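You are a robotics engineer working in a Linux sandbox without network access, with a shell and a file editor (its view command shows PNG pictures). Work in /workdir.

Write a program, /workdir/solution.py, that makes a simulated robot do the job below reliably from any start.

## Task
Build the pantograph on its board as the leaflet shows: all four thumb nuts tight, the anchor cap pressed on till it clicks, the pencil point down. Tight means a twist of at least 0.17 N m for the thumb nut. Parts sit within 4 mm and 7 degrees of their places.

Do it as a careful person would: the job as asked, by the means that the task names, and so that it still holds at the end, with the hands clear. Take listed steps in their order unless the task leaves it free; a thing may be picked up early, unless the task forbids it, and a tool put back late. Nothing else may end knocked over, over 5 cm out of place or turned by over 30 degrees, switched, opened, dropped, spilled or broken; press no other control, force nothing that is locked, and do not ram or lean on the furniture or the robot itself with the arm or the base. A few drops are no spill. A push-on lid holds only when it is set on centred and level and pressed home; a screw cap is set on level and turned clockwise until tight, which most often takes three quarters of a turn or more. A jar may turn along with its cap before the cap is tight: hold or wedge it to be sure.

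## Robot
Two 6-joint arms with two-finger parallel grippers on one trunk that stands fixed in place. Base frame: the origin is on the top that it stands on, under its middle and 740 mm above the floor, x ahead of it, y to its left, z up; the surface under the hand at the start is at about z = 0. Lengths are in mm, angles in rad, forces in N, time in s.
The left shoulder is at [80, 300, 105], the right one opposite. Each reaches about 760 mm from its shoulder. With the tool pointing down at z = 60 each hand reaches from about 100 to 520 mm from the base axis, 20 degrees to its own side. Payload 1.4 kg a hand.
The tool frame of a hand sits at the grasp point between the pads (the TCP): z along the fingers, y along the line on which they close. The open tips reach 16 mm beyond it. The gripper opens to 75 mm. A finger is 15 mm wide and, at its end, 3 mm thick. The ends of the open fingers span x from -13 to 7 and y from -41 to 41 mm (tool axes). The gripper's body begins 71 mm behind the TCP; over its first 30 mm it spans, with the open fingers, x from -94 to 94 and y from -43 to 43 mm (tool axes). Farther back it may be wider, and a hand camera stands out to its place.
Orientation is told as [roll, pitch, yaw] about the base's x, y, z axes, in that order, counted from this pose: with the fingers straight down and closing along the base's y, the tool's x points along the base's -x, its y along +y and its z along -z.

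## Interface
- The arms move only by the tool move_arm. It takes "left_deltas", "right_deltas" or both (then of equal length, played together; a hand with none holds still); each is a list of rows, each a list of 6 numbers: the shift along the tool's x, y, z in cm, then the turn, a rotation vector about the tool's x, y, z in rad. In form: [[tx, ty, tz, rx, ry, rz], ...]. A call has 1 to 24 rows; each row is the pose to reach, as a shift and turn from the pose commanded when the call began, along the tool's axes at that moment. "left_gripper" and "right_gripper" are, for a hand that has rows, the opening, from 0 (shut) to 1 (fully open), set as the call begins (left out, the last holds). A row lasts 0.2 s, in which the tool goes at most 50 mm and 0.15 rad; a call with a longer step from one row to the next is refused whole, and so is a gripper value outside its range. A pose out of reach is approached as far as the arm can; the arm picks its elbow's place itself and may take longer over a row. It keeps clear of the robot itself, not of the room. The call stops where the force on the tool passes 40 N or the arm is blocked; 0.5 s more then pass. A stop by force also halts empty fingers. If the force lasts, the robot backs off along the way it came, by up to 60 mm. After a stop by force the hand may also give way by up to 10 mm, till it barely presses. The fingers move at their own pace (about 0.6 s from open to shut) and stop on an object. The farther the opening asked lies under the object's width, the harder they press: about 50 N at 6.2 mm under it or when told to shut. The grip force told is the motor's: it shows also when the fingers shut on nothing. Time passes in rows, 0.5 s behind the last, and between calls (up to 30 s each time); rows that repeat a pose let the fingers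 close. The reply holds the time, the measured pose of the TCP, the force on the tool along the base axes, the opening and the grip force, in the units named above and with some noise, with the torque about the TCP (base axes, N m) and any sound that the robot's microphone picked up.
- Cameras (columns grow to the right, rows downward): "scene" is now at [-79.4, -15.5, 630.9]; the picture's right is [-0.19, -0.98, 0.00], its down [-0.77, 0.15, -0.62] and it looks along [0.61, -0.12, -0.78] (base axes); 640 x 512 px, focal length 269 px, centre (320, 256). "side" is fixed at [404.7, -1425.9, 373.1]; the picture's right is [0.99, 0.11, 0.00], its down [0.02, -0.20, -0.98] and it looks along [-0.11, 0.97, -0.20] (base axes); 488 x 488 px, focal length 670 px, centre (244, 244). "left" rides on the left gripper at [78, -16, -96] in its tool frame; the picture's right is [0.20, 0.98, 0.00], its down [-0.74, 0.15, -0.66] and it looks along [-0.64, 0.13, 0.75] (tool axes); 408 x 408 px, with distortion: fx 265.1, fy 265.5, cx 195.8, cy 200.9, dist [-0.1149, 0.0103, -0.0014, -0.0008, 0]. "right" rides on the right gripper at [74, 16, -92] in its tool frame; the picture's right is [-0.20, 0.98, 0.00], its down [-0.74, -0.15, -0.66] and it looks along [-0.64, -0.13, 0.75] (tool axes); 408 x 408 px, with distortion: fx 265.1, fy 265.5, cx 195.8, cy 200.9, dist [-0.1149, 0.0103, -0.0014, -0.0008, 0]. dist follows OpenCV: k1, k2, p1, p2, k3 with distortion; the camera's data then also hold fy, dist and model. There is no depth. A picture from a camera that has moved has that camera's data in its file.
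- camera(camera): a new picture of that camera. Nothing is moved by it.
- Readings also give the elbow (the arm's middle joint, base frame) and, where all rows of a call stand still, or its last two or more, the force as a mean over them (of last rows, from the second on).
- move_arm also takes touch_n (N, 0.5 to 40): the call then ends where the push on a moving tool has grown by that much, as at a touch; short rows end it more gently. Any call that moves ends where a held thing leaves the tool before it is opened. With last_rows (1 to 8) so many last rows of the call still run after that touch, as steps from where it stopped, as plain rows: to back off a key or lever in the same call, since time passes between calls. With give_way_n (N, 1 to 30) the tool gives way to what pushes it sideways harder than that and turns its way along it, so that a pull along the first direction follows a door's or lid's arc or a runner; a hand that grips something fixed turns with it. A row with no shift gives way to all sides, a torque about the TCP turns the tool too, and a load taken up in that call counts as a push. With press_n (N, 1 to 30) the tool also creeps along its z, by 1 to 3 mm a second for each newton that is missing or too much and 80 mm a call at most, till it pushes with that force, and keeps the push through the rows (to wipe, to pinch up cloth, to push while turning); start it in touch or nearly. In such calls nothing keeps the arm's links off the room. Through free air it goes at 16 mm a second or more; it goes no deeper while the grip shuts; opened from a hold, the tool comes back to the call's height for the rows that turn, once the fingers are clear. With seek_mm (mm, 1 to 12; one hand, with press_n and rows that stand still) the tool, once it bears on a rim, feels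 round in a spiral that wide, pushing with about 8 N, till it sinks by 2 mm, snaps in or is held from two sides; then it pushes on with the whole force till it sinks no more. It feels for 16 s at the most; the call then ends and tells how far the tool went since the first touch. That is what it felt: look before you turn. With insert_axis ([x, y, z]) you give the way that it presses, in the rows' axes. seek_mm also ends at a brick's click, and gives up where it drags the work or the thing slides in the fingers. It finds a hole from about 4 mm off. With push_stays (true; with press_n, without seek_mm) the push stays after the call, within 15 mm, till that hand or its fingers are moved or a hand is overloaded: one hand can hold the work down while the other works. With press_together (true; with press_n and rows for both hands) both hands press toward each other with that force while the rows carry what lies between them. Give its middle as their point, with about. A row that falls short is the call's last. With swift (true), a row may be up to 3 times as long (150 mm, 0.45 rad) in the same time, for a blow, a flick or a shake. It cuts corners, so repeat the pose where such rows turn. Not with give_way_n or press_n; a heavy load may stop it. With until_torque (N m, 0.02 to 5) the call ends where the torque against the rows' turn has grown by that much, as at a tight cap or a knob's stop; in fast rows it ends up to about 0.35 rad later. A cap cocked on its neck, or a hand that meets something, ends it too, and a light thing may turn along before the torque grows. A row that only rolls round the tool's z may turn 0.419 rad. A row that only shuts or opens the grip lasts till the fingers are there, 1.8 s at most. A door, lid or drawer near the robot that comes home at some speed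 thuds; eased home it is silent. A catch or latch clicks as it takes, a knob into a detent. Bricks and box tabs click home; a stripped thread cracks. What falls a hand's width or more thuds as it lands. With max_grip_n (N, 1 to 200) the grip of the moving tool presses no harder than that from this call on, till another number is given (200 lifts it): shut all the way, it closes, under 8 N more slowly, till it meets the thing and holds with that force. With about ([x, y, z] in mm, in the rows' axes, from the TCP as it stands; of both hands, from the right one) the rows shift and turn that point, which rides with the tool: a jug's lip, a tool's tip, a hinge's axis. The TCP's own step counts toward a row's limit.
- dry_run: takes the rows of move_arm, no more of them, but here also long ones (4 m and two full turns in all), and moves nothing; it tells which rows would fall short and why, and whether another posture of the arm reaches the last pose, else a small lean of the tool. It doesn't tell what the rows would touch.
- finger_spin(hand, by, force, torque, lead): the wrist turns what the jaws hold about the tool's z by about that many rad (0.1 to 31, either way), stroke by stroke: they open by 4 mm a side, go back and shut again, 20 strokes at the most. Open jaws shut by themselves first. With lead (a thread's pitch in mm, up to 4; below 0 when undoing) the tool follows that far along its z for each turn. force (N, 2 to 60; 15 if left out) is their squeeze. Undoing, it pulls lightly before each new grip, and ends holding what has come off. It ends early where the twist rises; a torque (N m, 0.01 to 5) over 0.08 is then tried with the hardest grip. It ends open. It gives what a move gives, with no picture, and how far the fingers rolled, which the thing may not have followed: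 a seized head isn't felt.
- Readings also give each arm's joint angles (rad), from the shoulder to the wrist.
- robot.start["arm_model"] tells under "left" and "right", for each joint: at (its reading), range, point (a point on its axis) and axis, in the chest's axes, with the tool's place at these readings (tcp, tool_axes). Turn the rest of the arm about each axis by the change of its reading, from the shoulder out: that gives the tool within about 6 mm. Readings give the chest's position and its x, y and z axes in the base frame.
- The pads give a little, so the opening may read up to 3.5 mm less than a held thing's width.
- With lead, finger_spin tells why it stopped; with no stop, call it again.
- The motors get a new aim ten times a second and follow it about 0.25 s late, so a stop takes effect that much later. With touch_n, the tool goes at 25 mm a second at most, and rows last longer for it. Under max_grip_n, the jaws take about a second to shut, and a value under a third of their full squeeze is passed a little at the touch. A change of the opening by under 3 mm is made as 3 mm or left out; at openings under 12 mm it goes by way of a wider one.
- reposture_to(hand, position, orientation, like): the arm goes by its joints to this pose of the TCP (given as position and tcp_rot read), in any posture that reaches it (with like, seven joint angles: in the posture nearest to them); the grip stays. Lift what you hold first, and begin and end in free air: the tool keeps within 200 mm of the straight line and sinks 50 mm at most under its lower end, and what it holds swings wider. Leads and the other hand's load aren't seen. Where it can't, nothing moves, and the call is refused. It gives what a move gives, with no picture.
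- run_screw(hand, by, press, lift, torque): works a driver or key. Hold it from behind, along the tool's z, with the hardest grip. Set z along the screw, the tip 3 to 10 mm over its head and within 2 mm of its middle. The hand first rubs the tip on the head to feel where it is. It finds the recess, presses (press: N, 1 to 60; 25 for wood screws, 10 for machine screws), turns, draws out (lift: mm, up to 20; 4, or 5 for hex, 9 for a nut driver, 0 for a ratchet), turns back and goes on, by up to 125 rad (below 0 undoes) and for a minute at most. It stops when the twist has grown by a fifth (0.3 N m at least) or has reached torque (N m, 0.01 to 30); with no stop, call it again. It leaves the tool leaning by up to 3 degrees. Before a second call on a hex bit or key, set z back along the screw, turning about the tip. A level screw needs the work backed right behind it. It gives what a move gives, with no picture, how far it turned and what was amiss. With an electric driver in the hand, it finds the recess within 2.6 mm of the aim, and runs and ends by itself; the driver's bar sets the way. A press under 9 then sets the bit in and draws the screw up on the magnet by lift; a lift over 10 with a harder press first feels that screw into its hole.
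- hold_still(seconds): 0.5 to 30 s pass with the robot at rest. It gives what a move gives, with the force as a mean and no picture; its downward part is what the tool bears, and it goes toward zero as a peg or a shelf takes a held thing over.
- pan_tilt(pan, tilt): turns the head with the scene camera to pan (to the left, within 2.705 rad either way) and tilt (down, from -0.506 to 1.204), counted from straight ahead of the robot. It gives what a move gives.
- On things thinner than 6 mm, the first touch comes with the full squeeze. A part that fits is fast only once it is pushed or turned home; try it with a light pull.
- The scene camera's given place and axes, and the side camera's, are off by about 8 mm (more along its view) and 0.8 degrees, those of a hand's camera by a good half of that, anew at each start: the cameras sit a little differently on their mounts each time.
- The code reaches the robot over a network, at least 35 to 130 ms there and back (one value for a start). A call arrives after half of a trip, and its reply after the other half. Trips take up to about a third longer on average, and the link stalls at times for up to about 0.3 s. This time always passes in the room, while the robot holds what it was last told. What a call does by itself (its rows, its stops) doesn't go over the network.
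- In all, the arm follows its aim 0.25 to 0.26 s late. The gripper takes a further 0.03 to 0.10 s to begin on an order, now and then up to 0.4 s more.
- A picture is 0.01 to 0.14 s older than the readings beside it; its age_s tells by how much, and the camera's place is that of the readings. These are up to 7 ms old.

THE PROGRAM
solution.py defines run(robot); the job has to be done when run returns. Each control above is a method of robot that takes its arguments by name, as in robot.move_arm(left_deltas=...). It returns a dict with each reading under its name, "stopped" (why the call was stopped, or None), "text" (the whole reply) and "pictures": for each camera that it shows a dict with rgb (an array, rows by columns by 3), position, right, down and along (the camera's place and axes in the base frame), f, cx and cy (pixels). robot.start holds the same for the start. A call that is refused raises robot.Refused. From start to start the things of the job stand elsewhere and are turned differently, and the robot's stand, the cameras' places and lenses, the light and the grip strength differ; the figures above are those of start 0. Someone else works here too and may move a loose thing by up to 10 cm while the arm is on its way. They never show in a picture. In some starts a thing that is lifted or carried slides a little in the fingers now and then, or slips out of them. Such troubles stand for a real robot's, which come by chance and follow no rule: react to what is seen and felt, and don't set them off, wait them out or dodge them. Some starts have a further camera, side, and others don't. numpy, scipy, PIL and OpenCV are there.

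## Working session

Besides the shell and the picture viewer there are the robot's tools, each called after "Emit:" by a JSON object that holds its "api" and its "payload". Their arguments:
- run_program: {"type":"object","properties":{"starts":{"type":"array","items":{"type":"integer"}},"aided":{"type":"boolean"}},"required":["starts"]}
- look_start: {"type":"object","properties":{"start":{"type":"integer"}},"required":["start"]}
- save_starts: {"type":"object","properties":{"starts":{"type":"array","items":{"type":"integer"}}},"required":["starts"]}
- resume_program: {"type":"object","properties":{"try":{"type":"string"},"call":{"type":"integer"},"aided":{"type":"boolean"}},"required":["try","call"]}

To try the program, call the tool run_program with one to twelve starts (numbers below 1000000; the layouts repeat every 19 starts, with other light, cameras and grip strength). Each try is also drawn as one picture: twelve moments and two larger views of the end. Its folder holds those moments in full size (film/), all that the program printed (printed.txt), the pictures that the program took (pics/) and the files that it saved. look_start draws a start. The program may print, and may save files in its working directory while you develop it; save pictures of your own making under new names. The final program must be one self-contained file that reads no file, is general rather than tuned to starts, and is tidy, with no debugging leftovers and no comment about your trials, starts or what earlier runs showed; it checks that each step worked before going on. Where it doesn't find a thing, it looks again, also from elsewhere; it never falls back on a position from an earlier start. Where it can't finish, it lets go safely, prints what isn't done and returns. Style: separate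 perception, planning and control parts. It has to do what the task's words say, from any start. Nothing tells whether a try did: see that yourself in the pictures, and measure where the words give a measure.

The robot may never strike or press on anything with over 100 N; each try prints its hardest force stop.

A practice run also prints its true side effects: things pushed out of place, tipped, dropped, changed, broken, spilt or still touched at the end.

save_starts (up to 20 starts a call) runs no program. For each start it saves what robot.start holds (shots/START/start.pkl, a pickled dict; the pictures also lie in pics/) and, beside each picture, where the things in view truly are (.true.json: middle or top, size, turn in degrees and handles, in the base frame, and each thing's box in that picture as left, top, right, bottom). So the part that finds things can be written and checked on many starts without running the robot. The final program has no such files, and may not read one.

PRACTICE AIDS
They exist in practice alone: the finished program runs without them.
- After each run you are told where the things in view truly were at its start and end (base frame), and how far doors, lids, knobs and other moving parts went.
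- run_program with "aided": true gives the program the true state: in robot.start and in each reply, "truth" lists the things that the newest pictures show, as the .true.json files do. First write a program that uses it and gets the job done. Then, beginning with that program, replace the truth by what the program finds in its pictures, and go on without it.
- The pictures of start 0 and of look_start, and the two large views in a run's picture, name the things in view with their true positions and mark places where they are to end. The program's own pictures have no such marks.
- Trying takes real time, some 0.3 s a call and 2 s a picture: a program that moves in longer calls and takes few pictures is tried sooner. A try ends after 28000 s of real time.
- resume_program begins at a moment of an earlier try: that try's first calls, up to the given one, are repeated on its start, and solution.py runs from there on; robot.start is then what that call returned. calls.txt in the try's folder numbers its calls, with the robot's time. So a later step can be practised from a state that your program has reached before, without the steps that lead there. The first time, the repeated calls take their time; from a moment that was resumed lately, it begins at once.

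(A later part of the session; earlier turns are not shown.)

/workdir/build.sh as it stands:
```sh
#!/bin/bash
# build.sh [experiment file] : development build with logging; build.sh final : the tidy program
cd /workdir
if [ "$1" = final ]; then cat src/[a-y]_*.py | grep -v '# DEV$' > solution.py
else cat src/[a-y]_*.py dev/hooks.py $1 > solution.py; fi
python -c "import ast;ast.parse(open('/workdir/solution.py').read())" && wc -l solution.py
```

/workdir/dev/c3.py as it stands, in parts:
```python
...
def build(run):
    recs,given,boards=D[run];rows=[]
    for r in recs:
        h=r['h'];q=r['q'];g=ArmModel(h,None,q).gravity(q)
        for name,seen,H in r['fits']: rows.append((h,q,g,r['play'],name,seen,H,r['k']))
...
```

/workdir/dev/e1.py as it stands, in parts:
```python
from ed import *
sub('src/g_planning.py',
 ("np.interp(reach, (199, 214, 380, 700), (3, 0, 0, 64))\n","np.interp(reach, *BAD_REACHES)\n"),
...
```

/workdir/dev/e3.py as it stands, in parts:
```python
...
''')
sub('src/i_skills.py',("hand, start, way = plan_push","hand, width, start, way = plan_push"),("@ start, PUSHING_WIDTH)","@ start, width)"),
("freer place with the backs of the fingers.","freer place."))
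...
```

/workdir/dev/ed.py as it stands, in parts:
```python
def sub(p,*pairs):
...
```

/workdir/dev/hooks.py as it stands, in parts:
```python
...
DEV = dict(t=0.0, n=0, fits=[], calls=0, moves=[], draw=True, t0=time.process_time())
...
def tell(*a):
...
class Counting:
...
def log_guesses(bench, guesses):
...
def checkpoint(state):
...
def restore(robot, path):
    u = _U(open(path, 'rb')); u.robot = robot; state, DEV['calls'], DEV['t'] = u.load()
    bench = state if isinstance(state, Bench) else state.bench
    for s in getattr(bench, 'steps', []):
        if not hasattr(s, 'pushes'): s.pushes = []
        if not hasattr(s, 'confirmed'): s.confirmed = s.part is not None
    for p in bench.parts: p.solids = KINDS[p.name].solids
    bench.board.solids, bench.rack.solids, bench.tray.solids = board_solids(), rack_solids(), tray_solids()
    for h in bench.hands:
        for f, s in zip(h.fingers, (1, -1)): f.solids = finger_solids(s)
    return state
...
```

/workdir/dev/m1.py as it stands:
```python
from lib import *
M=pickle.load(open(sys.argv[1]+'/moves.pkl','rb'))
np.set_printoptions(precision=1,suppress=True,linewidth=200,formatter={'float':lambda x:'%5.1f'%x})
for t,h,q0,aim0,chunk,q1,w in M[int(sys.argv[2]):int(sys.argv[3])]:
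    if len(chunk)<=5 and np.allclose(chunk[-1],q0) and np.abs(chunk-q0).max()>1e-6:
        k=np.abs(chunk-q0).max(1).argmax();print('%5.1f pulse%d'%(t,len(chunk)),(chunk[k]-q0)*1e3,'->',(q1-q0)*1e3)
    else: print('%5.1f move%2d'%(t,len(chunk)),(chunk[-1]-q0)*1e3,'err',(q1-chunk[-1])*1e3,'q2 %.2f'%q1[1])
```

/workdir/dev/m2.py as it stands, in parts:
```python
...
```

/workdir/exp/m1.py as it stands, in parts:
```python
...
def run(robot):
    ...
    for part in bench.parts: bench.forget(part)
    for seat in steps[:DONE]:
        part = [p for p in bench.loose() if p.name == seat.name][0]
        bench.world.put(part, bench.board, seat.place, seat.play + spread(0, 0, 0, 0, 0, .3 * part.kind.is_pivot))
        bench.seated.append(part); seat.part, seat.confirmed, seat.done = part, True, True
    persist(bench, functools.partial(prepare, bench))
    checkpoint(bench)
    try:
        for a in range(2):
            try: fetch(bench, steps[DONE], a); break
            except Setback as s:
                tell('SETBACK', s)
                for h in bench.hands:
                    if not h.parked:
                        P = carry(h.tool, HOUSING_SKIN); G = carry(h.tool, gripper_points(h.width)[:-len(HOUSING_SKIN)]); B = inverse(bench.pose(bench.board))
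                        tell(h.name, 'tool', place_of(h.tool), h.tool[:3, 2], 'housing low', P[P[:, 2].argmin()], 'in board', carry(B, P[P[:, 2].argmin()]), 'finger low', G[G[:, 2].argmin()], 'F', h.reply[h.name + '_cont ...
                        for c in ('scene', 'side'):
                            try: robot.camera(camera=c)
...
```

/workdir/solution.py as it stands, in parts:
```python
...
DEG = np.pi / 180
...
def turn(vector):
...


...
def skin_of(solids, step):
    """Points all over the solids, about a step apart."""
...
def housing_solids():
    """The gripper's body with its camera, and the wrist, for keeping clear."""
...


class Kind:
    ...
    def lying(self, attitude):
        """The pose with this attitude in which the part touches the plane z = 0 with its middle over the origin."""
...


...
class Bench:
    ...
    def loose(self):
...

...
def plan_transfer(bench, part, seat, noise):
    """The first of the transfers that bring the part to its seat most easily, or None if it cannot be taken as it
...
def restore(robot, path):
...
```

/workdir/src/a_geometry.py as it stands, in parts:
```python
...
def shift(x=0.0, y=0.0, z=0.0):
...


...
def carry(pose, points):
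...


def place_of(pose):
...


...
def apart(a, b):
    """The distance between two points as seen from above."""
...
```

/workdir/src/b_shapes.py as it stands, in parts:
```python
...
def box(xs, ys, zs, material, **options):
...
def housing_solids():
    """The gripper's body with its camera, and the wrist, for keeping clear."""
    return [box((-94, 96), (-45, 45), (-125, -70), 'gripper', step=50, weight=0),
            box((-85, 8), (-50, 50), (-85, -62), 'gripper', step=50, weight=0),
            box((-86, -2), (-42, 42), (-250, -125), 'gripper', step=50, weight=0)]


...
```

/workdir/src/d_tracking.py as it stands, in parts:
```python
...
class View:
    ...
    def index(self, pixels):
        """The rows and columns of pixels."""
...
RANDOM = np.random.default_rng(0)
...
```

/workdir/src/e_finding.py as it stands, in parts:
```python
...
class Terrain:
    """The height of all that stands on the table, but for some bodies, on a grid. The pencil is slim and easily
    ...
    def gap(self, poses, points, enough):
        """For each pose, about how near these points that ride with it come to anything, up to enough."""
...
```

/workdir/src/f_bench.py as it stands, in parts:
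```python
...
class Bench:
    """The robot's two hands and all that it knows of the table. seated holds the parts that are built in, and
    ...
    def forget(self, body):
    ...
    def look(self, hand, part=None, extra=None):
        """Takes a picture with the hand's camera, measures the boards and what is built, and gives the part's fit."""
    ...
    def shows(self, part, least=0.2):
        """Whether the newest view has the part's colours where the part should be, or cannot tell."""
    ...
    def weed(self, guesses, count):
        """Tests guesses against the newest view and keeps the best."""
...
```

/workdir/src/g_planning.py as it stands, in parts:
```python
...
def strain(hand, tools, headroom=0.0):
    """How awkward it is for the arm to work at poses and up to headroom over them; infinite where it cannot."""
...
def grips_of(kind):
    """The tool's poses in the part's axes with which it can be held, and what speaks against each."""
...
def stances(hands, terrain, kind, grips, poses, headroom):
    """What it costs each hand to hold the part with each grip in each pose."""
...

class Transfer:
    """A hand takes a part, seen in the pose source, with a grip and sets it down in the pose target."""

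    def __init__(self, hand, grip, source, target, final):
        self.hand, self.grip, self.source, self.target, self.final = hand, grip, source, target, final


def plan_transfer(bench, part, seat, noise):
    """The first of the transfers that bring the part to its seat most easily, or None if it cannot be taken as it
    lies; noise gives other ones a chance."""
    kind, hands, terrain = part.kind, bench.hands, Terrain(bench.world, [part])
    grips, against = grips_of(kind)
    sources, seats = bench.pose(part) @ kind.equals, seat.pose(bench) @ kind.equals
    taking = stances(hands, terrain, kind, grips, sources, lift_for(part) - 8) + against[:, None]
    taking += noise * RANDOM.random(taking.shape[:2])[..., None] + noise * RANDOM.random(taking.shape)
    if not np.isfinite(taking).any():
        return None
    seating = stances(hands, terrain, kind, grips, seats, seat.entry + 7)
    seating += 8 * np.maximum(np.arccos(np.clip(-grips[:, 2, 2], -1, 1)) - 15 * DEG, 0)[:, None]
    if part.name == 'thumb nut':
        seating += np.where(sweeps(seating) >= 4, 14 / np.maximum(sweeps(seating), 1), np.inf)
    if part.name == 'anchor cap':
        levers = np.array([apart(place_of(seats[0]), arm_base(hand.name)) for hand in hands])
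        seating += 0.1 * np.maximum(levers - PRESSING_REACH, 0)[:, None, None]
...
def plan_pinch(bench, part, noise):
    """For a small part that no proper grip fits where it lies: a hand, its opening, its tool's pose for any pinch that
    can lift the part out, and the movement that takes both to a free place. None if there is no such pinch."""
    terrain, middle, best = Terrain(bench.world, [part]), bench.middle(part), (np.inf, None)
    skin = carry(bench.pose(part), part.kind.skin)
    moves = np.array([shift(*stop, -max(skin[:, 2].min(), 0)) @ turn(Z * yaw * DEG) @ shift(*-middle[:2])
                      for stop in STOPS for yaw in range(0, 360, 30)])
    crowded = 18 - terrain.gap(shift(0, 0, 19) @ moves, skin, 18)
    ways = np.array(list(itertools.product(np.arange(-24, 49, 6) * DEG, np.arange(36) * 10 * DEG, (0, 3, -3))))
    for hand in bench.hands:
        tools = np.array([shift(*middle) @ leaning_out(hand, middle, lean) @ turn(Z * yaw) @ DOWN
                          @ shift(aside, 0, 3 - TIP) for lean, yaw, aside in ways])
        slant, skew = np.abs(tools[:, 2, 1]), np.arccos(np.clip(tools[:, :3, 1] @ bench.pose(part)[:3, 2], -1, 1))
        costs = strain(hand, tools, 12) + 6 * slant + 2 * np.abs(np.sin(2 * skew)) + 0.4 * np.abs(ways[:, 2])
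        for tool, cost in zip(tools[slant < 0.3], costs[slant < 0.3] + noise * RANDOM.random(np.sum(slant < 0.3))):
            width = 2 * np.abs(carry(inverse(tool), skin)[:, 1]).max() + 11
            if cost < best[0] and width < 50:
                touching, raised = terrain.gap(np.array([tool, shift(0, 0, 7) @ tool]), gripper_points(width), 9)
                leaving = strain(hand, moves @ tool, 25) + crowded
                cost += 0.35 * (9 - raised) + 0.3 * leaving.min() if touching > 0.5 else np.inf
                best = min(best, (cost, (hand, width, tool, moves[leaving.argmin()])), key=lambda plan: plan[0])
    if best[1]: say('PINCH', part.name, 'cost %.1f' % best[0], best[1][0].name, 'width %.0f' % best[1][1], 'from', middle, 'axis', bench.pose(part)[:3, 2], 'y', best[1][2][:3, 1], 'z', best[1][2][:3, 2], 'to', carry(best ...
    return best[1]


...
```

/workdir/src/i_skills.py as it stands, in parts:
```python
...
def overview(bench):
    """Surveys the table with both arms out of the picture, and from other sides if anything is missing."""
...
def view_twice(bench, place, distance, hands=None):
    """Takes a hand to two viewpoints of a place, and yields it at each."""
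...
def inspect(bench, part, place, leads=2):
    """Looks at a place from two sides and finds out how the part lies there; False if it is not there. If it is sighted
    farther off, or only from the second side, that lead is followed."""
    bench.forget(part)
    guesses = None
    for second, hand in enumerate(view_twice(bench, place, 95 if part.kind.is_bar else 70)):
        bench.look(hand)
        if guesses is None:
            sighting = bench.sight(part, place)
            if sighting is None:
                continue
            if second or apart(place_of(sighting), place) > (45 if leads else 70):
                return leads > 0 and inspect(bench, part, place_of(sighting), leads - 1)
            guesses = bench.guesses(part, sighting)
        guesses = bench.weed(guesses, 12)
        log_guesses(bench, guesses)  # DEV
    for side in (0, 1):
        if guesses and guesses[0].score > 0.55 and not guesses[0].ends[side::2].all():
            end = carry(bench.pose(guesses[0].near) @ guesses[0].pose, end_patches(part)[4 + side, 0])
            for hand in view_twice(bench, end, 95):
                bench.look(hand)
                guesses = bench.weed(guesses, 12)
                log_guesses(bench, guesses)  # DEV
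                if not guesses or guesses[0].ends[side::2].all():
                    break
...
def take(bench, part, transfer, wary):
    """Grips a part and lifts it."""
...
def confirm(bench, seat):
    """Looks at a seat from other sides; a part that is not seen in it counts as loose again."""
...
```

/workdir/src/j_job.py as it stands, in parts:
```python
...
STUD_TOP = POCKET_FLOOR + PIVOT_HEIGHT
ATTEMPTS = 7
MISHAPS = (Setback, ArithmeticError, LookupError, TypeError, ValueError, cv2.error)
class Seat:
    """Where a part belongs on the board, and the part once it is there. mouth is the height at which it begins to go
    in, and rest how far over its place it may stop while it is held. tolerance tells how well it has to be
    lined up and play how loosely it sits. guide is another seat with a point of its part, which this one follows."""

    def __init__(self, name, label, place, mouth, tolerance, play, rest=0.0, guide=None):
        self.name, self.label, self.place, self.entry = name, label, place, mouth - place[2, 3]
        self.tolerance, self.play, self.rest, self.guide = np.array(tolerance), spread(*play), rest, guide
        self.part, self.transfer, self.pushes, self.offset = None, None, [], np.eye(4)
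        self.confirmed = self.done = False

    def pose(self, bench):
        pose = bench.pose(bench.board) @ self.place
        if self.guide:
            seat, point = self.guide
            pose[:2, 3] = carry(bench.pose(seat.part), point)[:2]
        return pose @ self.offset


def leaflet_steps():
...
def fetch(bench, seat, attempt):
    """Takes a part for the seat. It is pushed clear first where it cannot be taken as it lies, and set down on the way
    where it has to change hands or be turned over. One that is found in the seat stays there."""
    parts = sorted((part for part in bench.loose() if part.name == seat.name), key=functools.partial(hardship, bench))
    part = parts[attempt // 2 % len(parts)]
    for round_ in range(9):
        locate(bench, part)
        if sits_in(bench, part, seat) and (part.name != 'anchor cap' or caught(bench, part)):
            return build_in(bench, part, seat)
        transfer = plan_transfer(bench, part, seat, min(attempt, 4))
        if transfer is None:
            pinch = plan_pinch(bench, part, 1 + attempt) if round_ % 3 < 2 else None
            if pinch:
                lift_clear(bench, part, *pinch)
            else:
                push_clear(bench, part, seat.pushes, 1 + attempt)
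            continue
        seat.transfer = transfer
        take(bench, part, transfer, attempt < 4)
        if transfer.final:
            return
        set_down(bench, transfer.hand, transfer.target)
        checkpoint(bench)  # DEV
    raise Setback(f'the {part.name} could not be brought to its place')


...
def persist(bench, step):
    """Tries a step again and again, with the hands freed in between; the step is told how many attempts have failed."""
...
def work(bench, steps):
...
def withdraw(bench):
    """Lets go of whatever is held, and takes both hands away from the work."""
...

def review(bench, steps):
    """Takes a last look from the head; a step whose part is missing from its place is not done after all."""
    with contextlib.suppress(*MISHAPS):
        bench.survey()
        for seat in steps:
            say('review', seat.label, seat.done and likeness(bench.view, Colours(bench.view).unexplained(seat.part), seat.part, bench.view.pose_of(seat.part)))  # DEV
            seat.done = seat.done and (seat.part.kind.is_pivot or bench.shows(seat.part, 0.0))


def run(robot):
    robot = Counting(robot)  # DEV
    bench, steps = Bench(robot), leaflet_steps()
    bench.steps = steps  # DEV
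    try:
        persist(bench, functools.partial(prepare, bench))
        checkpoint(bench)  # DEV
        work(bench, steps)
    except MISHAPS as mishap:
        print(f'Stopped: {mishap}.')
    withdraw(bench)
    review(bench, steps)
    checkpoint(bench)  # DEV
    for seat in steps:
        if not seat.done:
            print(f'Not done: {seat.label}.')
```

View /workdir/tmp/s.png

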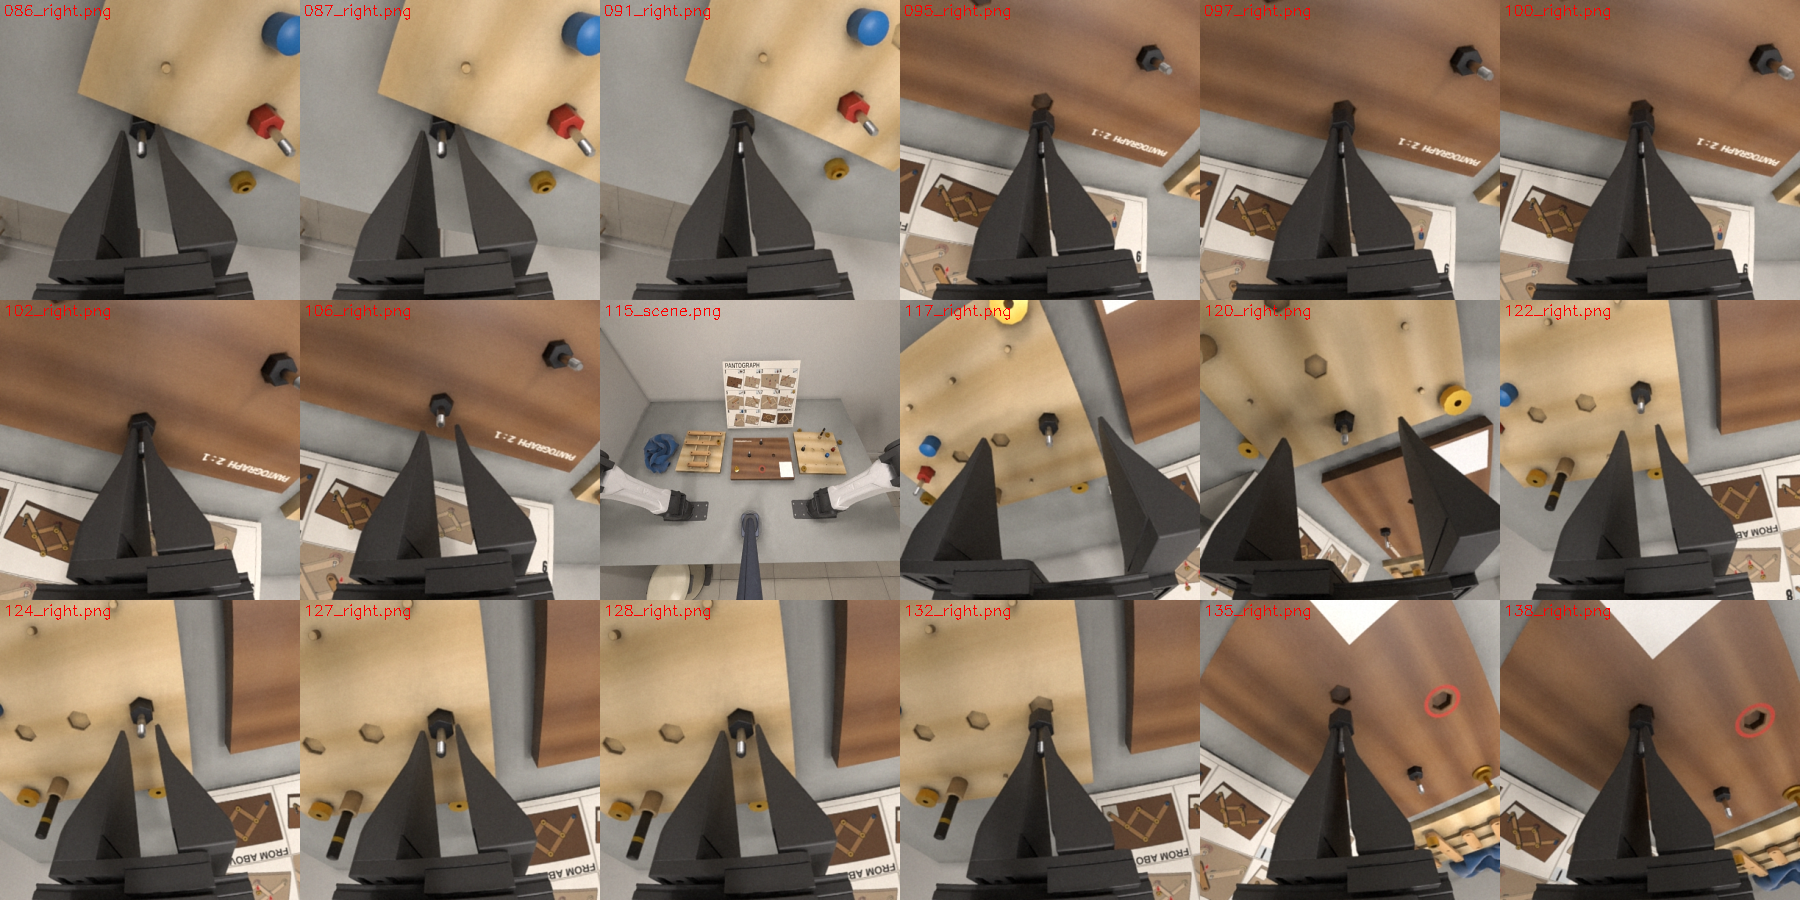

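```bash
cd /workdir && cat dev/ed.py && cat > /tmp/e17.py <<'EOF'
from ed import *
sub('b_shapes', "box((-85, 8), (-50, 50), (-85, -62), 'gripper', step=50, weight=0),", "box((-96, 8), (-50, 50), (-85, -58), 'gripper', step=50, weight=0),")
sub('g_planning', '''class Transfer:
''', '''def repetition(tools, misses):
    """What speaks against reaches that are like those which have come to nothing. Two such ones rule them out."""
    alike = np.zeros(tools.shape[:-2])
    for miss in misses:
        cosine = (np.sum(tools[..., :3, :3] * miss[:3, :3], (-2, -1)) - 1) / 2
        alike += np.maximum(1 - np.arccos(cosine.clip(-1, 1)) - apart(tools[..., :3, 3], place_of(miss)) / 60, 0)
    return np.where(alike < 1.3, 5 * alike, np.inf)


class Transfer:
''')
sub('g_planning', '''    taking += noise * RANDOM.random(taking.shape[:2])[..., None] + noise * RANDOM.random(taking.shape)
''', '''    taking += repetition(sources[None] @ grips[:, None], seat.misses)
    taking += noise * RANDOM.random(taking.shape[:2])[..., None] + noise * RANDOM.random(taking.shape)
''')
sub('g_planning', '''    can lift the part out, and the movement that takes both to a free place. None if there is no such pinch."""
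    terrain, middle, best = Terrain(bench.world, [part]), bench.middle(part), (np.inf, None)
    skin = carry(bench.pose(part), part.kind.skin)
''', '''    can lift the part out, and the movement that takes both to a place where a grip fits. None if there is no pinch."""
    terrain, middle, best = Terrain(bench.world, [part]), bench.middle(part), (np.inf, None)
    kind, skin = part.kind, carry(bench.pose(part), part.kind.skin)
''')
sub('g_planning', '''    crowded = 18 - terrain.gap(shift(0, 0, 19) @ moves, skin, 18)
''', '''    retaking = [stances(bench.hands, terrain, kind, grips_of(kind)[0], pose @ kind.equals, 12).min()
                for pose in moves @ bench.pose(part)]
    outcome = 18 - terrain.gap(shift(0, 0, 19) @ moves, skin, 18) + np.minimum(retaking, 20)
''')
sub('g_planning', "leaving = strain(hand, moves @ tool, 25) + crowded", "leaving = strain(hand, moves @ tool, 25) + outcome")
sub('i_skills', '''    """Looks at a place from two sides and finds out how the part lies there; False if it is not there. If it is sighted
    farther off, or only from the second side, that lead is followed."""
    bench.forget(part)
    guesses = None
''', '''    """Looks at a place from two sides and finds out how the part lies there; False if it is not there. If it is sighted
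    only farther off or from the second side, the nearest such lead is followed."""
    bench.forget(part)
    guesses, others = None, []
''')
sub('i_skills', '''                return leads > 0 and inspect(bench, part, place_of(sighting), leads - 1)
            guesses = bench.guesses(part, sighting)
        guesses = bench.weed(guesses, 12)
        log_guesses(bench, guesses)  # DEV
''', '''                others.append(place_of(sighting))
                continue
            guesses = bench.guesses(part, sighting)
        guesses = bench.weed(guesses, 12)
        log_guesses(bench, guesses)  # DEV
    if others and leads:
        return inspect(bench, part, min(others, key=functools.partial(apart, place)), leads - 1)
''')
sub('j_job', "ATTEMPTS = 7", "ATTEMPTS = 10")
sub('j_job', '''    lined up and play how loosely it sits. guide is another seat with a point of its part, which this one follows."""
''', '''    lined up and play how loosely it sits. guide is another seat with a point of its part, which this one follows.
    misses are the tool's poses in which no part was got for it, and pushes the places that one was shoved to."""
''')
sub('j_job', "self.part, self.transfer, self.pushes, self.offset = None, None, [], np.eye(4)", "self.part, self.transfer, self.misses, self.pushes, self.offset = None, None, [], [], np.eye(4)")
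sub('j_job', '''        if transfer is None:
            pinch''', '''        if transfer is None:
            seat.misses.clear()
            pinch''')
sub('j_job', '''        take(bench, part, transfer, attempt < 4)
''', '''        seat.misses.append(transfer.source @ transfer.grip)
        take(bench, part, transfer, attempt < 4)
        seat.misses.pop()
''')
s=open('/workdir/src/j_job.py').read()
i=s.index('def review(')
s=s[:i]+'''def review(bench, steps):
    """Looks at the work from the head, and from near by at a part that is not seen in its place. If the part is
    missing, its step is not done after all."""
    with contextlib.suppress(*MISHAPS):
        overview(bench)
        for seat in [seat for seat in steps if not (seat.part.kind.is_pivot or bench.shows(seat.part, 0.0))]:
            tell('DOUBT', seat.label)  # DEV
            with contextlib.suppress(Setback):
                confirm(bench, seat)
            seat.done = seat.part is not None


def run(robot):
    robot = Counting(robot)  # DEV
    bench, steps = Bench(robot), leaflet_steps()
    bench.steps = steps  # DEV
    try:
        persist(bench, functools.partial(prepare, bench))
        checkpoint(bench)  # DEV
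        work(bench, steps)
        review(bench, steps)
        work(bench, steps)
    except MISHAPS as mishap:
        print(f'Stopped: {mishap}.')
    withdraw(bench)
    checkpoint(bench)  # DEV
    for seat in steps:
        if not seat.done:
            print(f'Not done: {seat.label}.')
'''
open('/workdir/src/j_job.py','w').write(s)
EOF
PYTHONPATH=/workdir/dev python /tmp/e17.py && sed -i "s/        if not hasattr(s, 'pushes'): s.pushes = \[\]/&\n        if not hasattr(s, 'misses'): s.misses = []/" dev/hooks.py && ./build.sh && ls runs/052_start1000 | grep state; ls runs/050_start305 | grep state | sort -V | tr '\n' ' '; ls -d runs/050*
```

```text
def sub(p,*pairs):
    p='/workdir/'+p;s=open(p).read()
    for a,b in pairs:
        assert s.count(a)==1,(p,a,s.count(a));s=s.replace(a,b)
    open(p,'w').write(s)
def cut(p,start,end,new):
    p='/workdir/'+p;s=open(p).read();assert s.count(start)==1,(start,s.count(start));a=s.index(start);b=s.index(end,a+1) if end else len(s)
    open(p,'w').write(s[:a]+new+s[b:])
state21.pkl state61.pkl state94.pkl state147.pkl state182.pkl state221.pkl state259.pkl state294.pkl state332.pkl state378.pkl state523.pkl state568.pkl state722.pkl state763.pkl state939.pkl state969.pkl state1010.pkl state1163.pkl state1194.pkl state1224.pkl state1260.pkl state1338.pkl state1343.pkl runs/050_start216
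runs/050_start304
runs/050_start305
runs/050_start306
runs/050_start307
runs/050_start310
runs/050_start312
runs/050_start313
runs/050_start316
runs/050_start318
runs/050_start319
runs/050_start320Traceback (most recent call last):
  File "/tmp/e17.py", line 2, in <module>
    sub('b_shapes', "box((-85, 8), (-50, 50), (-85, -62), 'gripper', step=50, weight=0),", "box((-96, 8), (-50, 50), (-85, -58), 'gripper', step=50, weight=0),")
    ~~~^^^^^^^^^^^^^^^^^^^^^^^^^^^^^^^^^^^^^^^^^^^^^^^^^^^^^^^^^^^^^^^^^^^^^^^^^^^^^^^^^^^^^^^^^^^^^^^^^^^^^^^^^^^^^^^^^^^^^^^^^^^^^^^^^^^^^^^^^^^^^^^^^^^^^^^^^^
  File "/workdir/dev/ed.py", line 2, in sub
    p='/workdir/'+p;s=open(p).read()
                      ~~~~^^^
FileNotFoundError: [Errno 2] No such file or directory: '/workdir/b_shapes'
```

```bash
cd /workdir && sed -i '1s/.*/import ed\ndef sub(f,a,b): ed.sub(f"src\/{f}.py",(a,b))/' /tmp/e17.py && PYTHONPATH=/workdir/dev python /tmp/e17.py && sed -i "s/        if not hasattr(s, 'pushes'): s.pushes = \[\]/&\n        if not hasattr(s, 'misses'): s.misses = []/" dev/hooks.py && ./build.sh && ls runs/052_start1000 | grep state; diff -r src old/src_ctx16d | grep -c '^[<>]'; ls dev; grep -l "restore(" dev/*.py /tmp/*.py | head
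```

```text
2830 solution.py
state23.pkl
state70.pkl
57
__pycache__
b1.py
b2.py
b3.py
c1.py
c2.py
c3.py
c4.py
c5.py
c6.py
c7.py
c8.py
e1.py
e2.py
e3.py
e4.py
ed.py
g1.py
g2.py
g3.py
g4.py
g5.py
g6.py
g7.py
g8.py
hooks.py
insp.py
k.py
kin0.py
lg
lib.py
lint.py
log.txt
m1.py
m2.py
m3.py
m4.py
n1.py
n2.py
n3.py
n4.py
n5.py
n6.py
n7.py
n8.py
n9.py
o.py
p.py
p1.py
p2.py
p3.py
p4.py
p5.py
p6.py
p7.py
plot.py
q1.py
q2.py
q3.py
q4.py
q5.py
q6.py
q7.py
q8.py
r1.py
r2.py
r3.py
s1.py
s2.py
s3.py
s4.py
s5.py
s6.py
t.py
t1.py
t2.py
t3.py
t4.py
t5.py
t6.py
t7.py
t8.py
t9.py
tr.py
tri.py
u1.py
u10.py
u11.py
u2.py
u3.py
u4.py
u5.py
u6.py
u7.py
u8.py
u9.py
v.py
v1.py
w1.py
w2.py
w3.py
w4.py
w5.py
x1.py
x2.py
x3.py
x4.py
x5.py
x6.py
x7.py
x8.py
x9.py
y1.py
y2.py
y3.py
y4.py
y5.py
y6.py
y7.py
y8.py
z.py
z2.py
dev/hooks.py
```

```bash
cd /workdir && cat > /tmp/r3.py <<'EOF'
import sys,types,os
os.chdir('/workdir/tmp')
import importlib.util
spec=importlib.util.spec_from_file_location('solution','/workdir/solution.py');S=importlib.util.module_from_spec(spec);sys.modules['solution']=S;spec.loader.exec_module(S)
import numpy as np,time,glob
from solution import *
msgs=[]
S.say=lambda *a: msgs.append(a)
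def housing(x,z):
    sol=housing_solids();sol[1]=box((x,8),(-50,50),(-85,z),'gripper',step=50,weight=0)
    S.HOUSING_SKIN=skin_of(sol,12);S.HOUSING_EDGES=np.vstack([s.edges[:,0] for s in sol])
def cost(bench,part,seat):
    msgs.clear();t=plan_transfer(bench,part,seat,0)
    return ' none' if t is None else '%5.1f'%float(msgs[-1][2].split()[1])
for run in ('050_start304','050_start316'):
    f=sorted(glob.glob(f'/workdir/runs/{run}/state*.pkl'),key=lambda f:int(f.split('state')[1][:-4]))[8]
    bench=restore(None,f);print(run,place_of(bench.board.pose),[s.done for s in bench.steps].count(True))
    for name,seat,tilt in (('thumb nut',bench.steps[11],90),('thumb nut',bench.steps[11],180),('anchor cap',bench.steps[12],90),('pencil',bench.steps[13],90)):
        part=[p for p in bench.loose() if p.name==name][-1];keep=part.parent,part.pose
        for at in ((120,30),(145,-90)):
            rows=[]
            for h in ((-85,-62),(-96,-58)):
                housing(*h);row=[]
                for yaw in range(0,360,45 if tilt==90 else 360):
                    part.parent,part.pose=None,shift(*at)@part.kind.lying(turn(Z*yaw*DEG)@turn(Y*tilt*DEG))
                    row.append(cost(bench,part,seat))
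                rows.append(' '.join(row))
            print(name,tilt,at,'\n   ',rows[0],'\n   ',rows[1],flush=True)
        part.parent,part.pose=keep
EOF
time python /tmp/r3.py
```

```text
050_start304 [278.53 -73.75  -0.03] 8Traceback (most recent call last):
  File "/tmp/r3.py", line 26, in <module>
    row.append(cost(bench,part,seat))
               ~~~~^^^^^^^^^^^^^^^^^
  File "/tmp/r3.py", line 13, in cost
    msgs.clear();t=plan_transfer(bench,part,seat,0)
                   ~~~~~~~~~~~~~^^^^^^^^^^^^^^^^^^^
  File "/workdir/solution.py", line 1609, in plan_transfer
    sources, seats = bench.pose(part) @ kind.equals, seat.pose(bench) @ kind.equals
                                                     ~~~~~~~~~^^^^^^^
  File "/workdir/solution.py", line 2545, in pose
    return pose @ self.offset
                  ^^^^^^^^^^^
AttributeError: 'Seat' object has no attribute 'offset'

real	0m2.483s
user	0m2.453s
sys	0m0.123s
```

```bash
cd /workdir && sed -i "s/        if not hasattr(s, 'misses'): s.misses = \[\]/&\n        if not hasattr(s, 'offset'): s.offset = np.eye(4)/" dev/hooks.py && ./build.sh && time python /tmp/r3.py
```

```text
2831 solution.py
050_start304 [278.53 -73.75  -0.03] 8
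thumb nut 90 (120, 30) 
     25.2  27.0  22.8  27.2  24.3  24.3  17.4  21.0 
     24.0  23.9  23.6  26.0  24.5  25.3  18.4  21.0
thumb nut 90 (145, -90) 
     21.1  22.6  17.9  24.1  21.2  22.8  23.8  22.6 
     21.1  22.8  17.9  22.8  21.3  24.6  23.8  24.7
thumb nut 180 (120, 30) 
     35.0 
     37.0
thumb nut 180 (145, -90) 
     37.1 
     37.2
anchor cap 90 (120, 30) 
     23.7  23.7  19.7  23.2  22.6  27.4  16.1  22.7 
     26.0  26.6  19.7  24.2  33.6  30.9  17.0  24.2
anchor cap 90 (145, -90) 
     22.2  23.3  20.9  25.2  19.9  20.4  33.6  22.5 
     20.2  21.3  20.9  22.2  24.1  38.1  21.5  27.4
pencil 90 (120, 30) 
     28.0  19.1  23.8  none  none  none  18.9  27.4 
     29.7  19.1  23.8  none  none  none  18.9  none
pencil 90 (145, -90) 
     none  none  26.8  none  none  23.8  29.6  none 
     none  none  23.8  none  none  23.8  29.6  none
050_start316 [343.07 -64.11  -0.06] 7
thumb nut 90 (120, 30) 
     14.9  15.2  20.3  23.3  22.9  22.5  14.8  15.0 
     15.1  15.5  20.8  23.5  23.4  23.7  15.1  15.5
thumb nut 90 (145, -90) 
     17.8  15.0  14.6  20.5  20.4  20.3  20.9  15.5 
     17.7  15.6  15.2  21.1  20.9  20.9  20.8  15.5
thumb nut 180 (120, 30) 
     30.7 
     33.1
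thumb nut 180 (145, -90) 
     29.9 
     34.2
anchor cap 90 (120, 30) 
     13.8  14.1  15.5  22.3  21.7  21.5  13.5  14.2 
     15.2  15.5  17.0  23.1  22.2  22.5  13.9  15.5
anchor cap 90 (145, -90) 
     19.2  18.1  13.6  19.1  19.4  19.1  19.6  18.2 
     19.8  19.8  13.9  19.6  19.7  19.6  19.7  19.2
pencil 90 (120, 30) 
     24.3  24.3  23.6  none  none  none  17.3  25.0 
     23.5  24.3  28.7  none  none  none  17.3  24.1
pencil 90 (145, -90) 
     22.6  24.4  23.7  none  none  22.4  23.2  22.6 
     22.6  24.4  29.5  none  none  22.4  22.4  23.4
real	8m42.214s
user	8m12.505s
sys	0m26.685s
```

```bash
cd /workdir && python - <<'EOF'
s=open('exp/m1.py').read()
i=s.index("    try:\n        for a in")
open('exp/m2.py','w').write(s[:i]+'''    try:
        work(bench, steps)
        review(bench, steps)
        work(bench, steps)
    except MISHAPS as s:
        tell('STOP', s)
    withdraw(bench)
    checkpoint(bench)
    tell([s.label for s in steps if not s.done])
''')
EOF
./build.sh exp/m2.py
```

```text
2857 solution.py
```

Emit:
{"api": "resume_program", "payload": {"try": "051_start1000", "call": 1043, "aided": true}}

```text
start 1000: the program ran to its end; ended at 7160 s after 1963 calls; force stops 0; side effects: none; picture: runs/053_start1000/film.png
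truly, at the start (base frame, mm): pantograph board middle [346.0, -67.0, 23.0], turned -90.0 degrees; pivot middle [356.0, -306.0, 34.0], turned -94.0 degrees; pivot middle [280.0, -520.0, 21.0], turned -69.0 degrees; pivot middle [348.0, -418.0, 34.0], turned -94.0 degrees; tracer pivot middle [345.0, -474.0, 34.0], turned -94.0 degrees; plain long bar middle [427.0, 270.0, 30.0], turned -80.0 degrees; socket bar middle [372.0, 261.0, 37.0], turned -80.0 degrees; short bar middle [317.0, 251.0, 30.0], turned -80.0 degrees; short bar middle [262.0, 242.0, 30.0], turned -80.0 degrees; thick pencil middle [419.0, -423.0, 44.0], turned -94.0 degrees; thumb nut middle [233.0, -303.0, 12.0], turned -92.0 degrees; thumb nut middle [457.0, -513.0, 11.0], turned -68.0 degrees; thumb nut middle [250.0, -414.0, 25.0], turned 46.0 degrees; thumb nut middle [296.0, -475.0, 25.0], turned -70.0 degrees; anchor cap middle [394.0, -347.0, 27.0], turned 99.0 degrees; bar board middle [344.0, 256.0, 13.0], turned -80.0 degrees
truly, at the end (base frame, mm): pantograph board middle [346.0, -67.0, 23.0], turned -90.0 degrees; pivot middle [418.0, -67.0, 32.0], turned -156.0 degrees; pivot middle [351.0, 0.0, 32.0], turned -31.0 degrees; tracer pivot middle [284.0, -67.0, 32.0], turned -36.0 degrees; plain long bar middle [351.0, 0.0, 33.0], turned -45.0 degrees; socket bar middle [351.0, -134.0, 48.0], turned -135.0 degrees; short bar middle [317.0, -34.0, 41.0], turned -134.0 degrees; short bar middle [318.0, -101.0, 33.0], turned -45.0 degrees; thick pencil middle [420.0, -425.0, 44.0], turned -71.0 degrees; thumb nut middle [284.0, -67.0, 52.0], turned 149.0 degrees; thumb nut middle [352.0, -134.0, 52.0], turned 15.0 degrees; thumb nut middle [418.0, -67.0, 52.0], turned 166.0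 degrees; thumb nut middle [351.0, 0.0, 52.0], turned 87.0 degrees; anchor cap middle [283.0, 67.0, 46.0], turned -67.0 degrees; blue drape middle [365.0, 513.0, 18.0], its own corners [[331.0, 526.0, 1.0], [266.0, 453.0, 19.0], [424.0, 501.0, 1.0], [384.0, 597.0, 1.0]], 28% lying open; pivot board middle [346.0, -391.0, 20.0], turned -94.0 degrees
2083 SETBACK the thumb nut is no longer where it was
Trying again: the thumb nut is no longer where it was.
2483 DONE thumb nut on the tracer pivot 1
2775 DONE anchor cap 0
3177 SETBACK the pencil is not found
Trying again: the pencil is not found.
3688 SETBACK the pencil is not found
Trying again: the pencil is not found.
4203 SETBACK the pencil is not found
Trying again: the pencil is not found.
4637 SETBACK the pencil is not found
Trying again: the pencil is not found.
4985 SETBACK the pencil can be neither taken nor moved
Trying again: the pencil can be neither taken nor moved.
5527 SETBACK the pencil is not found
Trying again: the pencil is not found.
5887 SETBACK the pencil can be neither taken nor moved
Trying again: the pencil can be neither taken nor moved.
6228 SETBACK the pencil can be neither taken nor moved
Trying again: the pencil can be neither taken nor moved.
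6787 SETBACK the pencil is not found
Trying again: the pencil is not found.
7125 SETBACK the pencil can be neither taken nor moved
7125 STOP the pencil can be neither taken nor moved
7160 ['the pencil in its socket']
```

```bash
cd /workdir; cat dev/lg; awk '$1>2770 && $1<2900' runs/053_start1000/log.txt | cut -c1-230 | head -70
```

```text
#!/bin/bash
# lg RUN_START t0 t1 [grep -v pattern] [width]
sed 's/np.float64//g; s/array//g; s/  */ /g' /workdir/runs/${1/_/_start}/log.txt | awk -v a=$2 -v b=$3 '$1>=a && $1<=b' | grep -Ev "${4:-zzzz}" | cut -c1-${5:-220}
2770.1 c380 HEARD : snap
2770.1 c380 press 21 [0.3, 0.4, 18.9] : snap
2775.1 c385   look 385 l: pivot_board 18 q0.95 d0.9/2; board 68 q0.97 d0.9/2; plain_long_bar 76 q0.90 d0.0/1; !short_bar 11 q0.67 d0.1/1; thumb_nut 50 q0.72 d0.3/3; thumb_nut 32 q0.90 d0.2/3; anchor_cap 26 q0.96 d0.3/7
2775.1 c385 SEATED anchor cap [-0.18  0.1  -0.13  1.27  2.32  0.  ] true-est [-0.8 -0.5] low 37.0/36.7 tilt 0/0
2775.1 c385 CHECKPOINT 385 cpu 109
2775.1 c385 DONE anchor cap 0
2775.1 c385 CHECKPOINT 385 cpu 109
2784.5 c389   look 389 l: pivot_board 30 q0.97 d0.6/1
2792.3 c392   look 392 l: pivot_board 26 q0.89 d0.5/2
2796.4 c394   look 394 l: pivot_board 26 q0.92 d0.3/1
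2796.4 c394   guesses 0 [] 
2802.6 c396   look 396 l: pivot_board 44 q0.98 d0.4/1
2802.6 c396   guesses 0 [] 
2809.4 c400 found pencil 0.79 (array([417.94, 420.82,   5.3 ]), np.float64(90.0))
2809.4 c400   look 400 s: board 136 q0.99 d0.8/1; bar_board 90 q0.84 d0.5/1; pivot_board 90 q0.86 d0.1/0
2815.8 c402   look 402 l: pivot_board 11 q0.84 d0.1/1
2815.8 c402   guesses 0 [] 
2827.2 c406   look 406 l: pivot_board 33 q0.97 d0.3/1
2827.2 c406   guesses 0 [] 
2830.4 c408   look 408 l: pivot_board 52 q0.98 d0.5/2
2836.5 c410   look 410 l: pivot_board 29 q0.97 d0.7/2
2840.1 c412   look 412 l: pivot_board 26 q0.89 d0.6/2
2840.1 c412   guesses 2 False 0.74 S90 z0 [((0.68), 0.67)] | 0.71 u90 z0 [((0.75), 0.67)]
2850.7 c416   look 416 l: pivot_board 37 q0.97 d0.1/1
2850.7 c416   guesses 0 [] 
2857.9 c419   look 419 l: pivot_board 48 q0.98 d0.3/1; board 17 q0.94 d0.5/1
2864.0 c421   look 421 l: pivot_board 42 q0.98 d0.4/1; board 18 q0.95 d0.5/1
2868.7 c423   look 423 l: pivot_board 50 q0.98 d1.0/2; board 33 q0.97 d0.2/0; anchor_cap 17 q0.95 d0.3/12
2868.7 c423   guesses 0 [] 
2877.6 c426   look 426 l: board 33 q0.97 d0.5/1; pivot_board 44 q0.88 d0.4/1; plain_long_bar 34 q0.97 d0.2/1; thumb_nut 13 q0.72 d0.2/2; anchor_cap 14 q0.93 d0.3/12
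2877.6 c426   guesses 0 [] 
2885.2 c429   look 429 l: 
2891.4 c431   look 431 l: 
2896.1 c433   look 433 l: 
```

```bash
cd /workdir && dev/lg 053_1000 1960 2260 'look|found|guesses|line up|offset' 260 | head -50
```

```text
1976.6 c23 CHECKPOINT 23 cpu 14
2000.0 c30 ADOPTED thumb nut true-est [6.4 6.1] low -5.0/0.0 tilt 90/90
2000.0 c30 PLAN thumb nut cost 15.1 take 1.7 direct inf left relay grip [-9.53 0. 16.63] lean -60 q [-1.01 0.49 0.24 -0.4 -0.43 0.82] [-1.34 -0.15 0.96 -1.56 -0.19 -0.13]
2012.1 c33 drift 2.7
2014.3 c35 drift 3.2
2018.2 c39 before grip true-est [4.8 3.2] low -5.0/0.1 tilt 90/90 aside [0. 0. 0.] left [-0.19 -0.53 -1. ]
2020.5 c41 gripped 22.0 57.3
2020.5 c41 in hand [-0.27 -0.53 -0.97 -5.22 10.69 4.57]
2022.5 c43 grip check [-0.28 0.37 0.02 17.99 3.94 -9.62] true-est [4.5 2.9] low 14.0/18.7 tilt 90/90
2030.9 c47 grip check [ 0.42 0.11 0. -2.04 -6.08 1.44] true-est [7.8 0.5] low 16.0/23.6 tilt 18/18
2035.1 c49 set down true-est [ 7.9 -0.3] low -3.0/4.0 tilt 18/18
2039.2 c52 CHECKPOINT 52 cpu 25
2044.5 c55 MOVED pantograph board [ 4.61 -6.45 0.12 -0.17 -0.03 12.71]
2054.0 c57 ADOPTED thumb nut true-est [-1.2 -2.4] low 0.0/-0.0 tilt 0/0
2054.0 c57 PLAN thumb nut cost 2.0 take 0.3 direct 2.0 right final grip [ 0. 0. 19.] lean -0 q [ 1.37 0.24 0.4 -0.65 -0. 0.04] [ 0.95 0.22 0.24 -0.47 -0. 1.26]
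2083.0 c65 drift 8.9
2083.0 c65 SETBACK the thumb nut is no longer where it was
2088.6 c69 MOVED pantograph board [ -5.7 4.21 -8.24 -19.32 -12.17 -18.45]
2097.6 c71 ADOPTED thumb nut true-est [1.4 1.3] low 0.0/0.0 tilt 0/0
2097.6 c71 PLAN thumb nut cost 2.8 take 1.0 direct 2.8 left final grip [ 0. 0. 19.] lean -0 q [-1.35 0.41 0.15 -0.6 -0.05 0.1 ] [-0.9 0.61 -0.34 -0.31 -0.05 1.46]
2126.1 c79 drift 5.6
2128.6 c81 drift 6.4
2132.1 c85 before grip true-est [1. 1.5] low 0.0/0.1 tilt 0/0 aside [0. 0. 0.] left [ 0.09 0.73 -0.52]
2134.5 c87 gripped 23.4 57.0
2134.5 c87 in hand [-0.07 0.64 -0.58 -7.18 6.81 0.24]
2136.5 c89 grip check [-0.19 0.01 -0.05 -0.29 9.96 -0.26] true-est [0.4 1.6] low 19.0/18.1 tilt 1/1
2145.9 c92 grip check [ 0.58 0.08 -0.78 1.37 2.94 3.14] true-est [-0.7 -1.2] low 77.0/76.4 tilt 1/0
2157.5 c103 sunk 1.5 None
2165.8 c106 twist 176 of 195 0.14 False T [0.06, -0.02, 0.09] F [2.1, -4.8, 4.3] 23.4
2169.9 c110 MOVED bar board [ 1.71 -8.7 -0.74 -0.23 1.86 5.38]
2169.9 c110 SEATED thumb nut [-0.14 -0.31 5.7 -7.48 -2.54 -0. ] true-est [ 0.2 -0.3] low 50.0/50.6 tilt 0/0
2169.9 c110 CHECKPOINT 110 cpu 45
2169.9 c110 STROKE left 195.0 [-0.93 0.68 -0.46 -0.25 -0.05 1.22]
2188.9 c120 gripped 22.2 56.9
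2197.2 c122 twist 176 of 195 0.14 False T [0.0, 0.04, 0.07] F [1.3, -3.6, 0.9] 22.2
2198.2 c124 nut [ 0.14 -0.41 5.02 -19.21 -9.32 -0. ] true-est [ 0.3 -1.2] low 50.0/49.9 tilt 0/1
2216.9 c133 gripped 22.2 57.1
2224.9 c135 twist 176 of 195 0.14 False T [0.04, 0.06, 0.05] F [3.7, -5.9, 3.7] 22.0
2225.8 c137 nut [ 0.14 -0.3 4.5 -19.11 -10.95 -0. ] true-est [ 0.3 -0.1] low 49.0/49.4 tilt 0/1
2241.6 c144 gripped 22.4 56.8
2249.6 c146 twist 176 of 195 0.14 False T [-0.04, 0.06, 0.09] F [1.8, -5.0, 3.1] 22.4
2250.5 c148 nut [ 0.2 -0.28 3.96 -19.76 -10.16 0. ] true-est [ 0.3 -1. ] low 49.0/48.8 tilt 0/1
```

```bash
cd /workdir
cp -r src old/src_ctx17a; ./build.sh && cat > /tmp/r4.py <<'EOF'
exec(open('/tmp/r3.py').read().split('for run in')[0])
f=sorted(glob.glob(f'/workdir/runs/050_start316/state*.pkl'),key=lambda f:int(f.split('state')[1][:-4]))[8]
bench=restore(None,f);T=bench.pose(bench.tray)
for name,seat,tilt in (('thumb nut',bench.steps[11],90),('thumb nut',bench.steps[11],0),('anchor cap',bench.steps[12],90),('pencil',bench.steps[13],90)):
    part=[p for p in bench.loose() if p.name==name][-1];keep=part.parent,part.pose
    for at,yaw in (((225,-255),5),((120,30),0)):
        part.parent,part.pose=None,shift(*at)@part.kind.lying(turn(Z*yaw*DEG)@turn(Y*tilt*DEG))
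        t=time.time();p=plan_pinch(bench,part,1);t=time.time()-t
        if p:
            before=cost(bench,part,seat);part.pose=p[3]@part.pose
            print(name,tilt,at,'%.1fs'%t,p[0].name,'to',bench.middle(part),'axis',part.pose[:3,2],'cost',before,'->',cost(bench,part,seat),flush=True)
        else: print(name,tilt,at,None,'%.1fs'%t)
    part.parent,part.pose=keep
part=[p for p in bench.loose() if p.name=='thumb nut'][-1];seat=bench.steps[11]
for tilt in (90,0):
    part.parent,part.pose=None,shift(120,30)@part.kind.lying(turn(Y*tilt*DEG));seat.misses=[]
    for k in range(6):
        t=plan_transfer(bench,part,seat,min(k,4))
        if t is None: print(k,'none');break
        tool=t.source@t.grip;seat.misses.append(tool);print(k,t.hand.name,'z',tool[:3,2],'y',tool[:3,1],msgs[-1][2],flush=True)
EOF
time python /tmp/r4.py
cat > exp/m3.py <<'EOF'
_review = review
def review(bench, steps):
    _review(bench, steps)
    out = []
    for seat in steps[4:]:
        try:
            out.append(''.join('+' if bench.look(hand, seat.part).good else '-' for hand in view_twice(bench, bench.middle(seat.part), 70)))
        except Setback as s:
            out.append(str(s)[:25])
    print('CONFIRM', *out)
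_tell = tell
def tell(*a):
    (say if a[0] in ('DONE', 'SETBACK') else _tell)(*a)
EOF
```

```text
2831 solution.py
thumb nut 90 (225, -255) 3.4s right to [145.  -90.   12.1] axis [-0.57  0.82  0.  ] cost  none ->  21.0
thumb nut 90 (120, 30) 1.2s left to [145.   90.   12.1] axis [0.87 0.5  0.  ] cost  15.1 ->  15.4
thumb nut 0 (225, -255) 8.0s right to [115.   30.    9.5] axis [0. 0. 1.] cost   4.2 ->   2.0
thumb nut 0 (120, 30) 10.2s left to [115.  -30.    9.5] axis [0. 0. 1.] cost   2.0 ->   2.0
anchor cap 90 (225, -255) 2.5s right to [145.  -90.    8.7] axis [-0.57  0.82  0.  ] cost  none ->  19.6
anchor cap 90 (120, 30) 1.5s right to [145.  -90.    8.7] axis [ 0.5  -0.87  0.  ] cost  15.2 ->  15.4
pencil 90 (225, -255) None 1.2s
pencil 90 (120, 30) None 1.0s
0 left z [-0.5   0.   -0.87] y [0. 1. 0.] cost 15.2 take 1.8
1 right z [-0.5   0.   -0.87] y [0. 1. 0.] cost 20.8 take 7.4
2 left z [-0.41 -0.   -0.91] y [-0. -1.  0.] cost 25.4 take 3.9
3 left z [-0.5  -0.   -0.87] y [-0. -1.  0.] cost 32.0 take 14.3
4 none
0 right z [ 0.  0. -1.] y [-0.97  0.26  0.  ] cost 2.0 take 0.3
1 left z [ 0.  0. -1.] y [ 1. -0.  0.] cost 2.6 take 0.8
2 right z [-0.05  0.09 -0.99] y [-0.87 -0.5   0.  ] cost 4.3 take 2.3
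3 left z [ 0.05 -0.09 -0.99] y [0.87 0.5  0.  ] cost 6.5 take 4.4
4 left z [-0.39 -0.11 -0.91] y [ 0.26 -0.97  0.  ] cost 7.8 take 3.6
5 right z [-0.39 -0.11 -0.91] y [-0.26  0.97  0.  ] cost 9.0 take 2.6
real	1m13.739s
user	1m10.029s
sys	0m3.597s
```

```bash
cd /workdir && ./build.sh exp/m3.py && df -h /workdir | tail -1
```

```text
2844 solution.py
/dev/vda        252G   38G   44G  47% /
```

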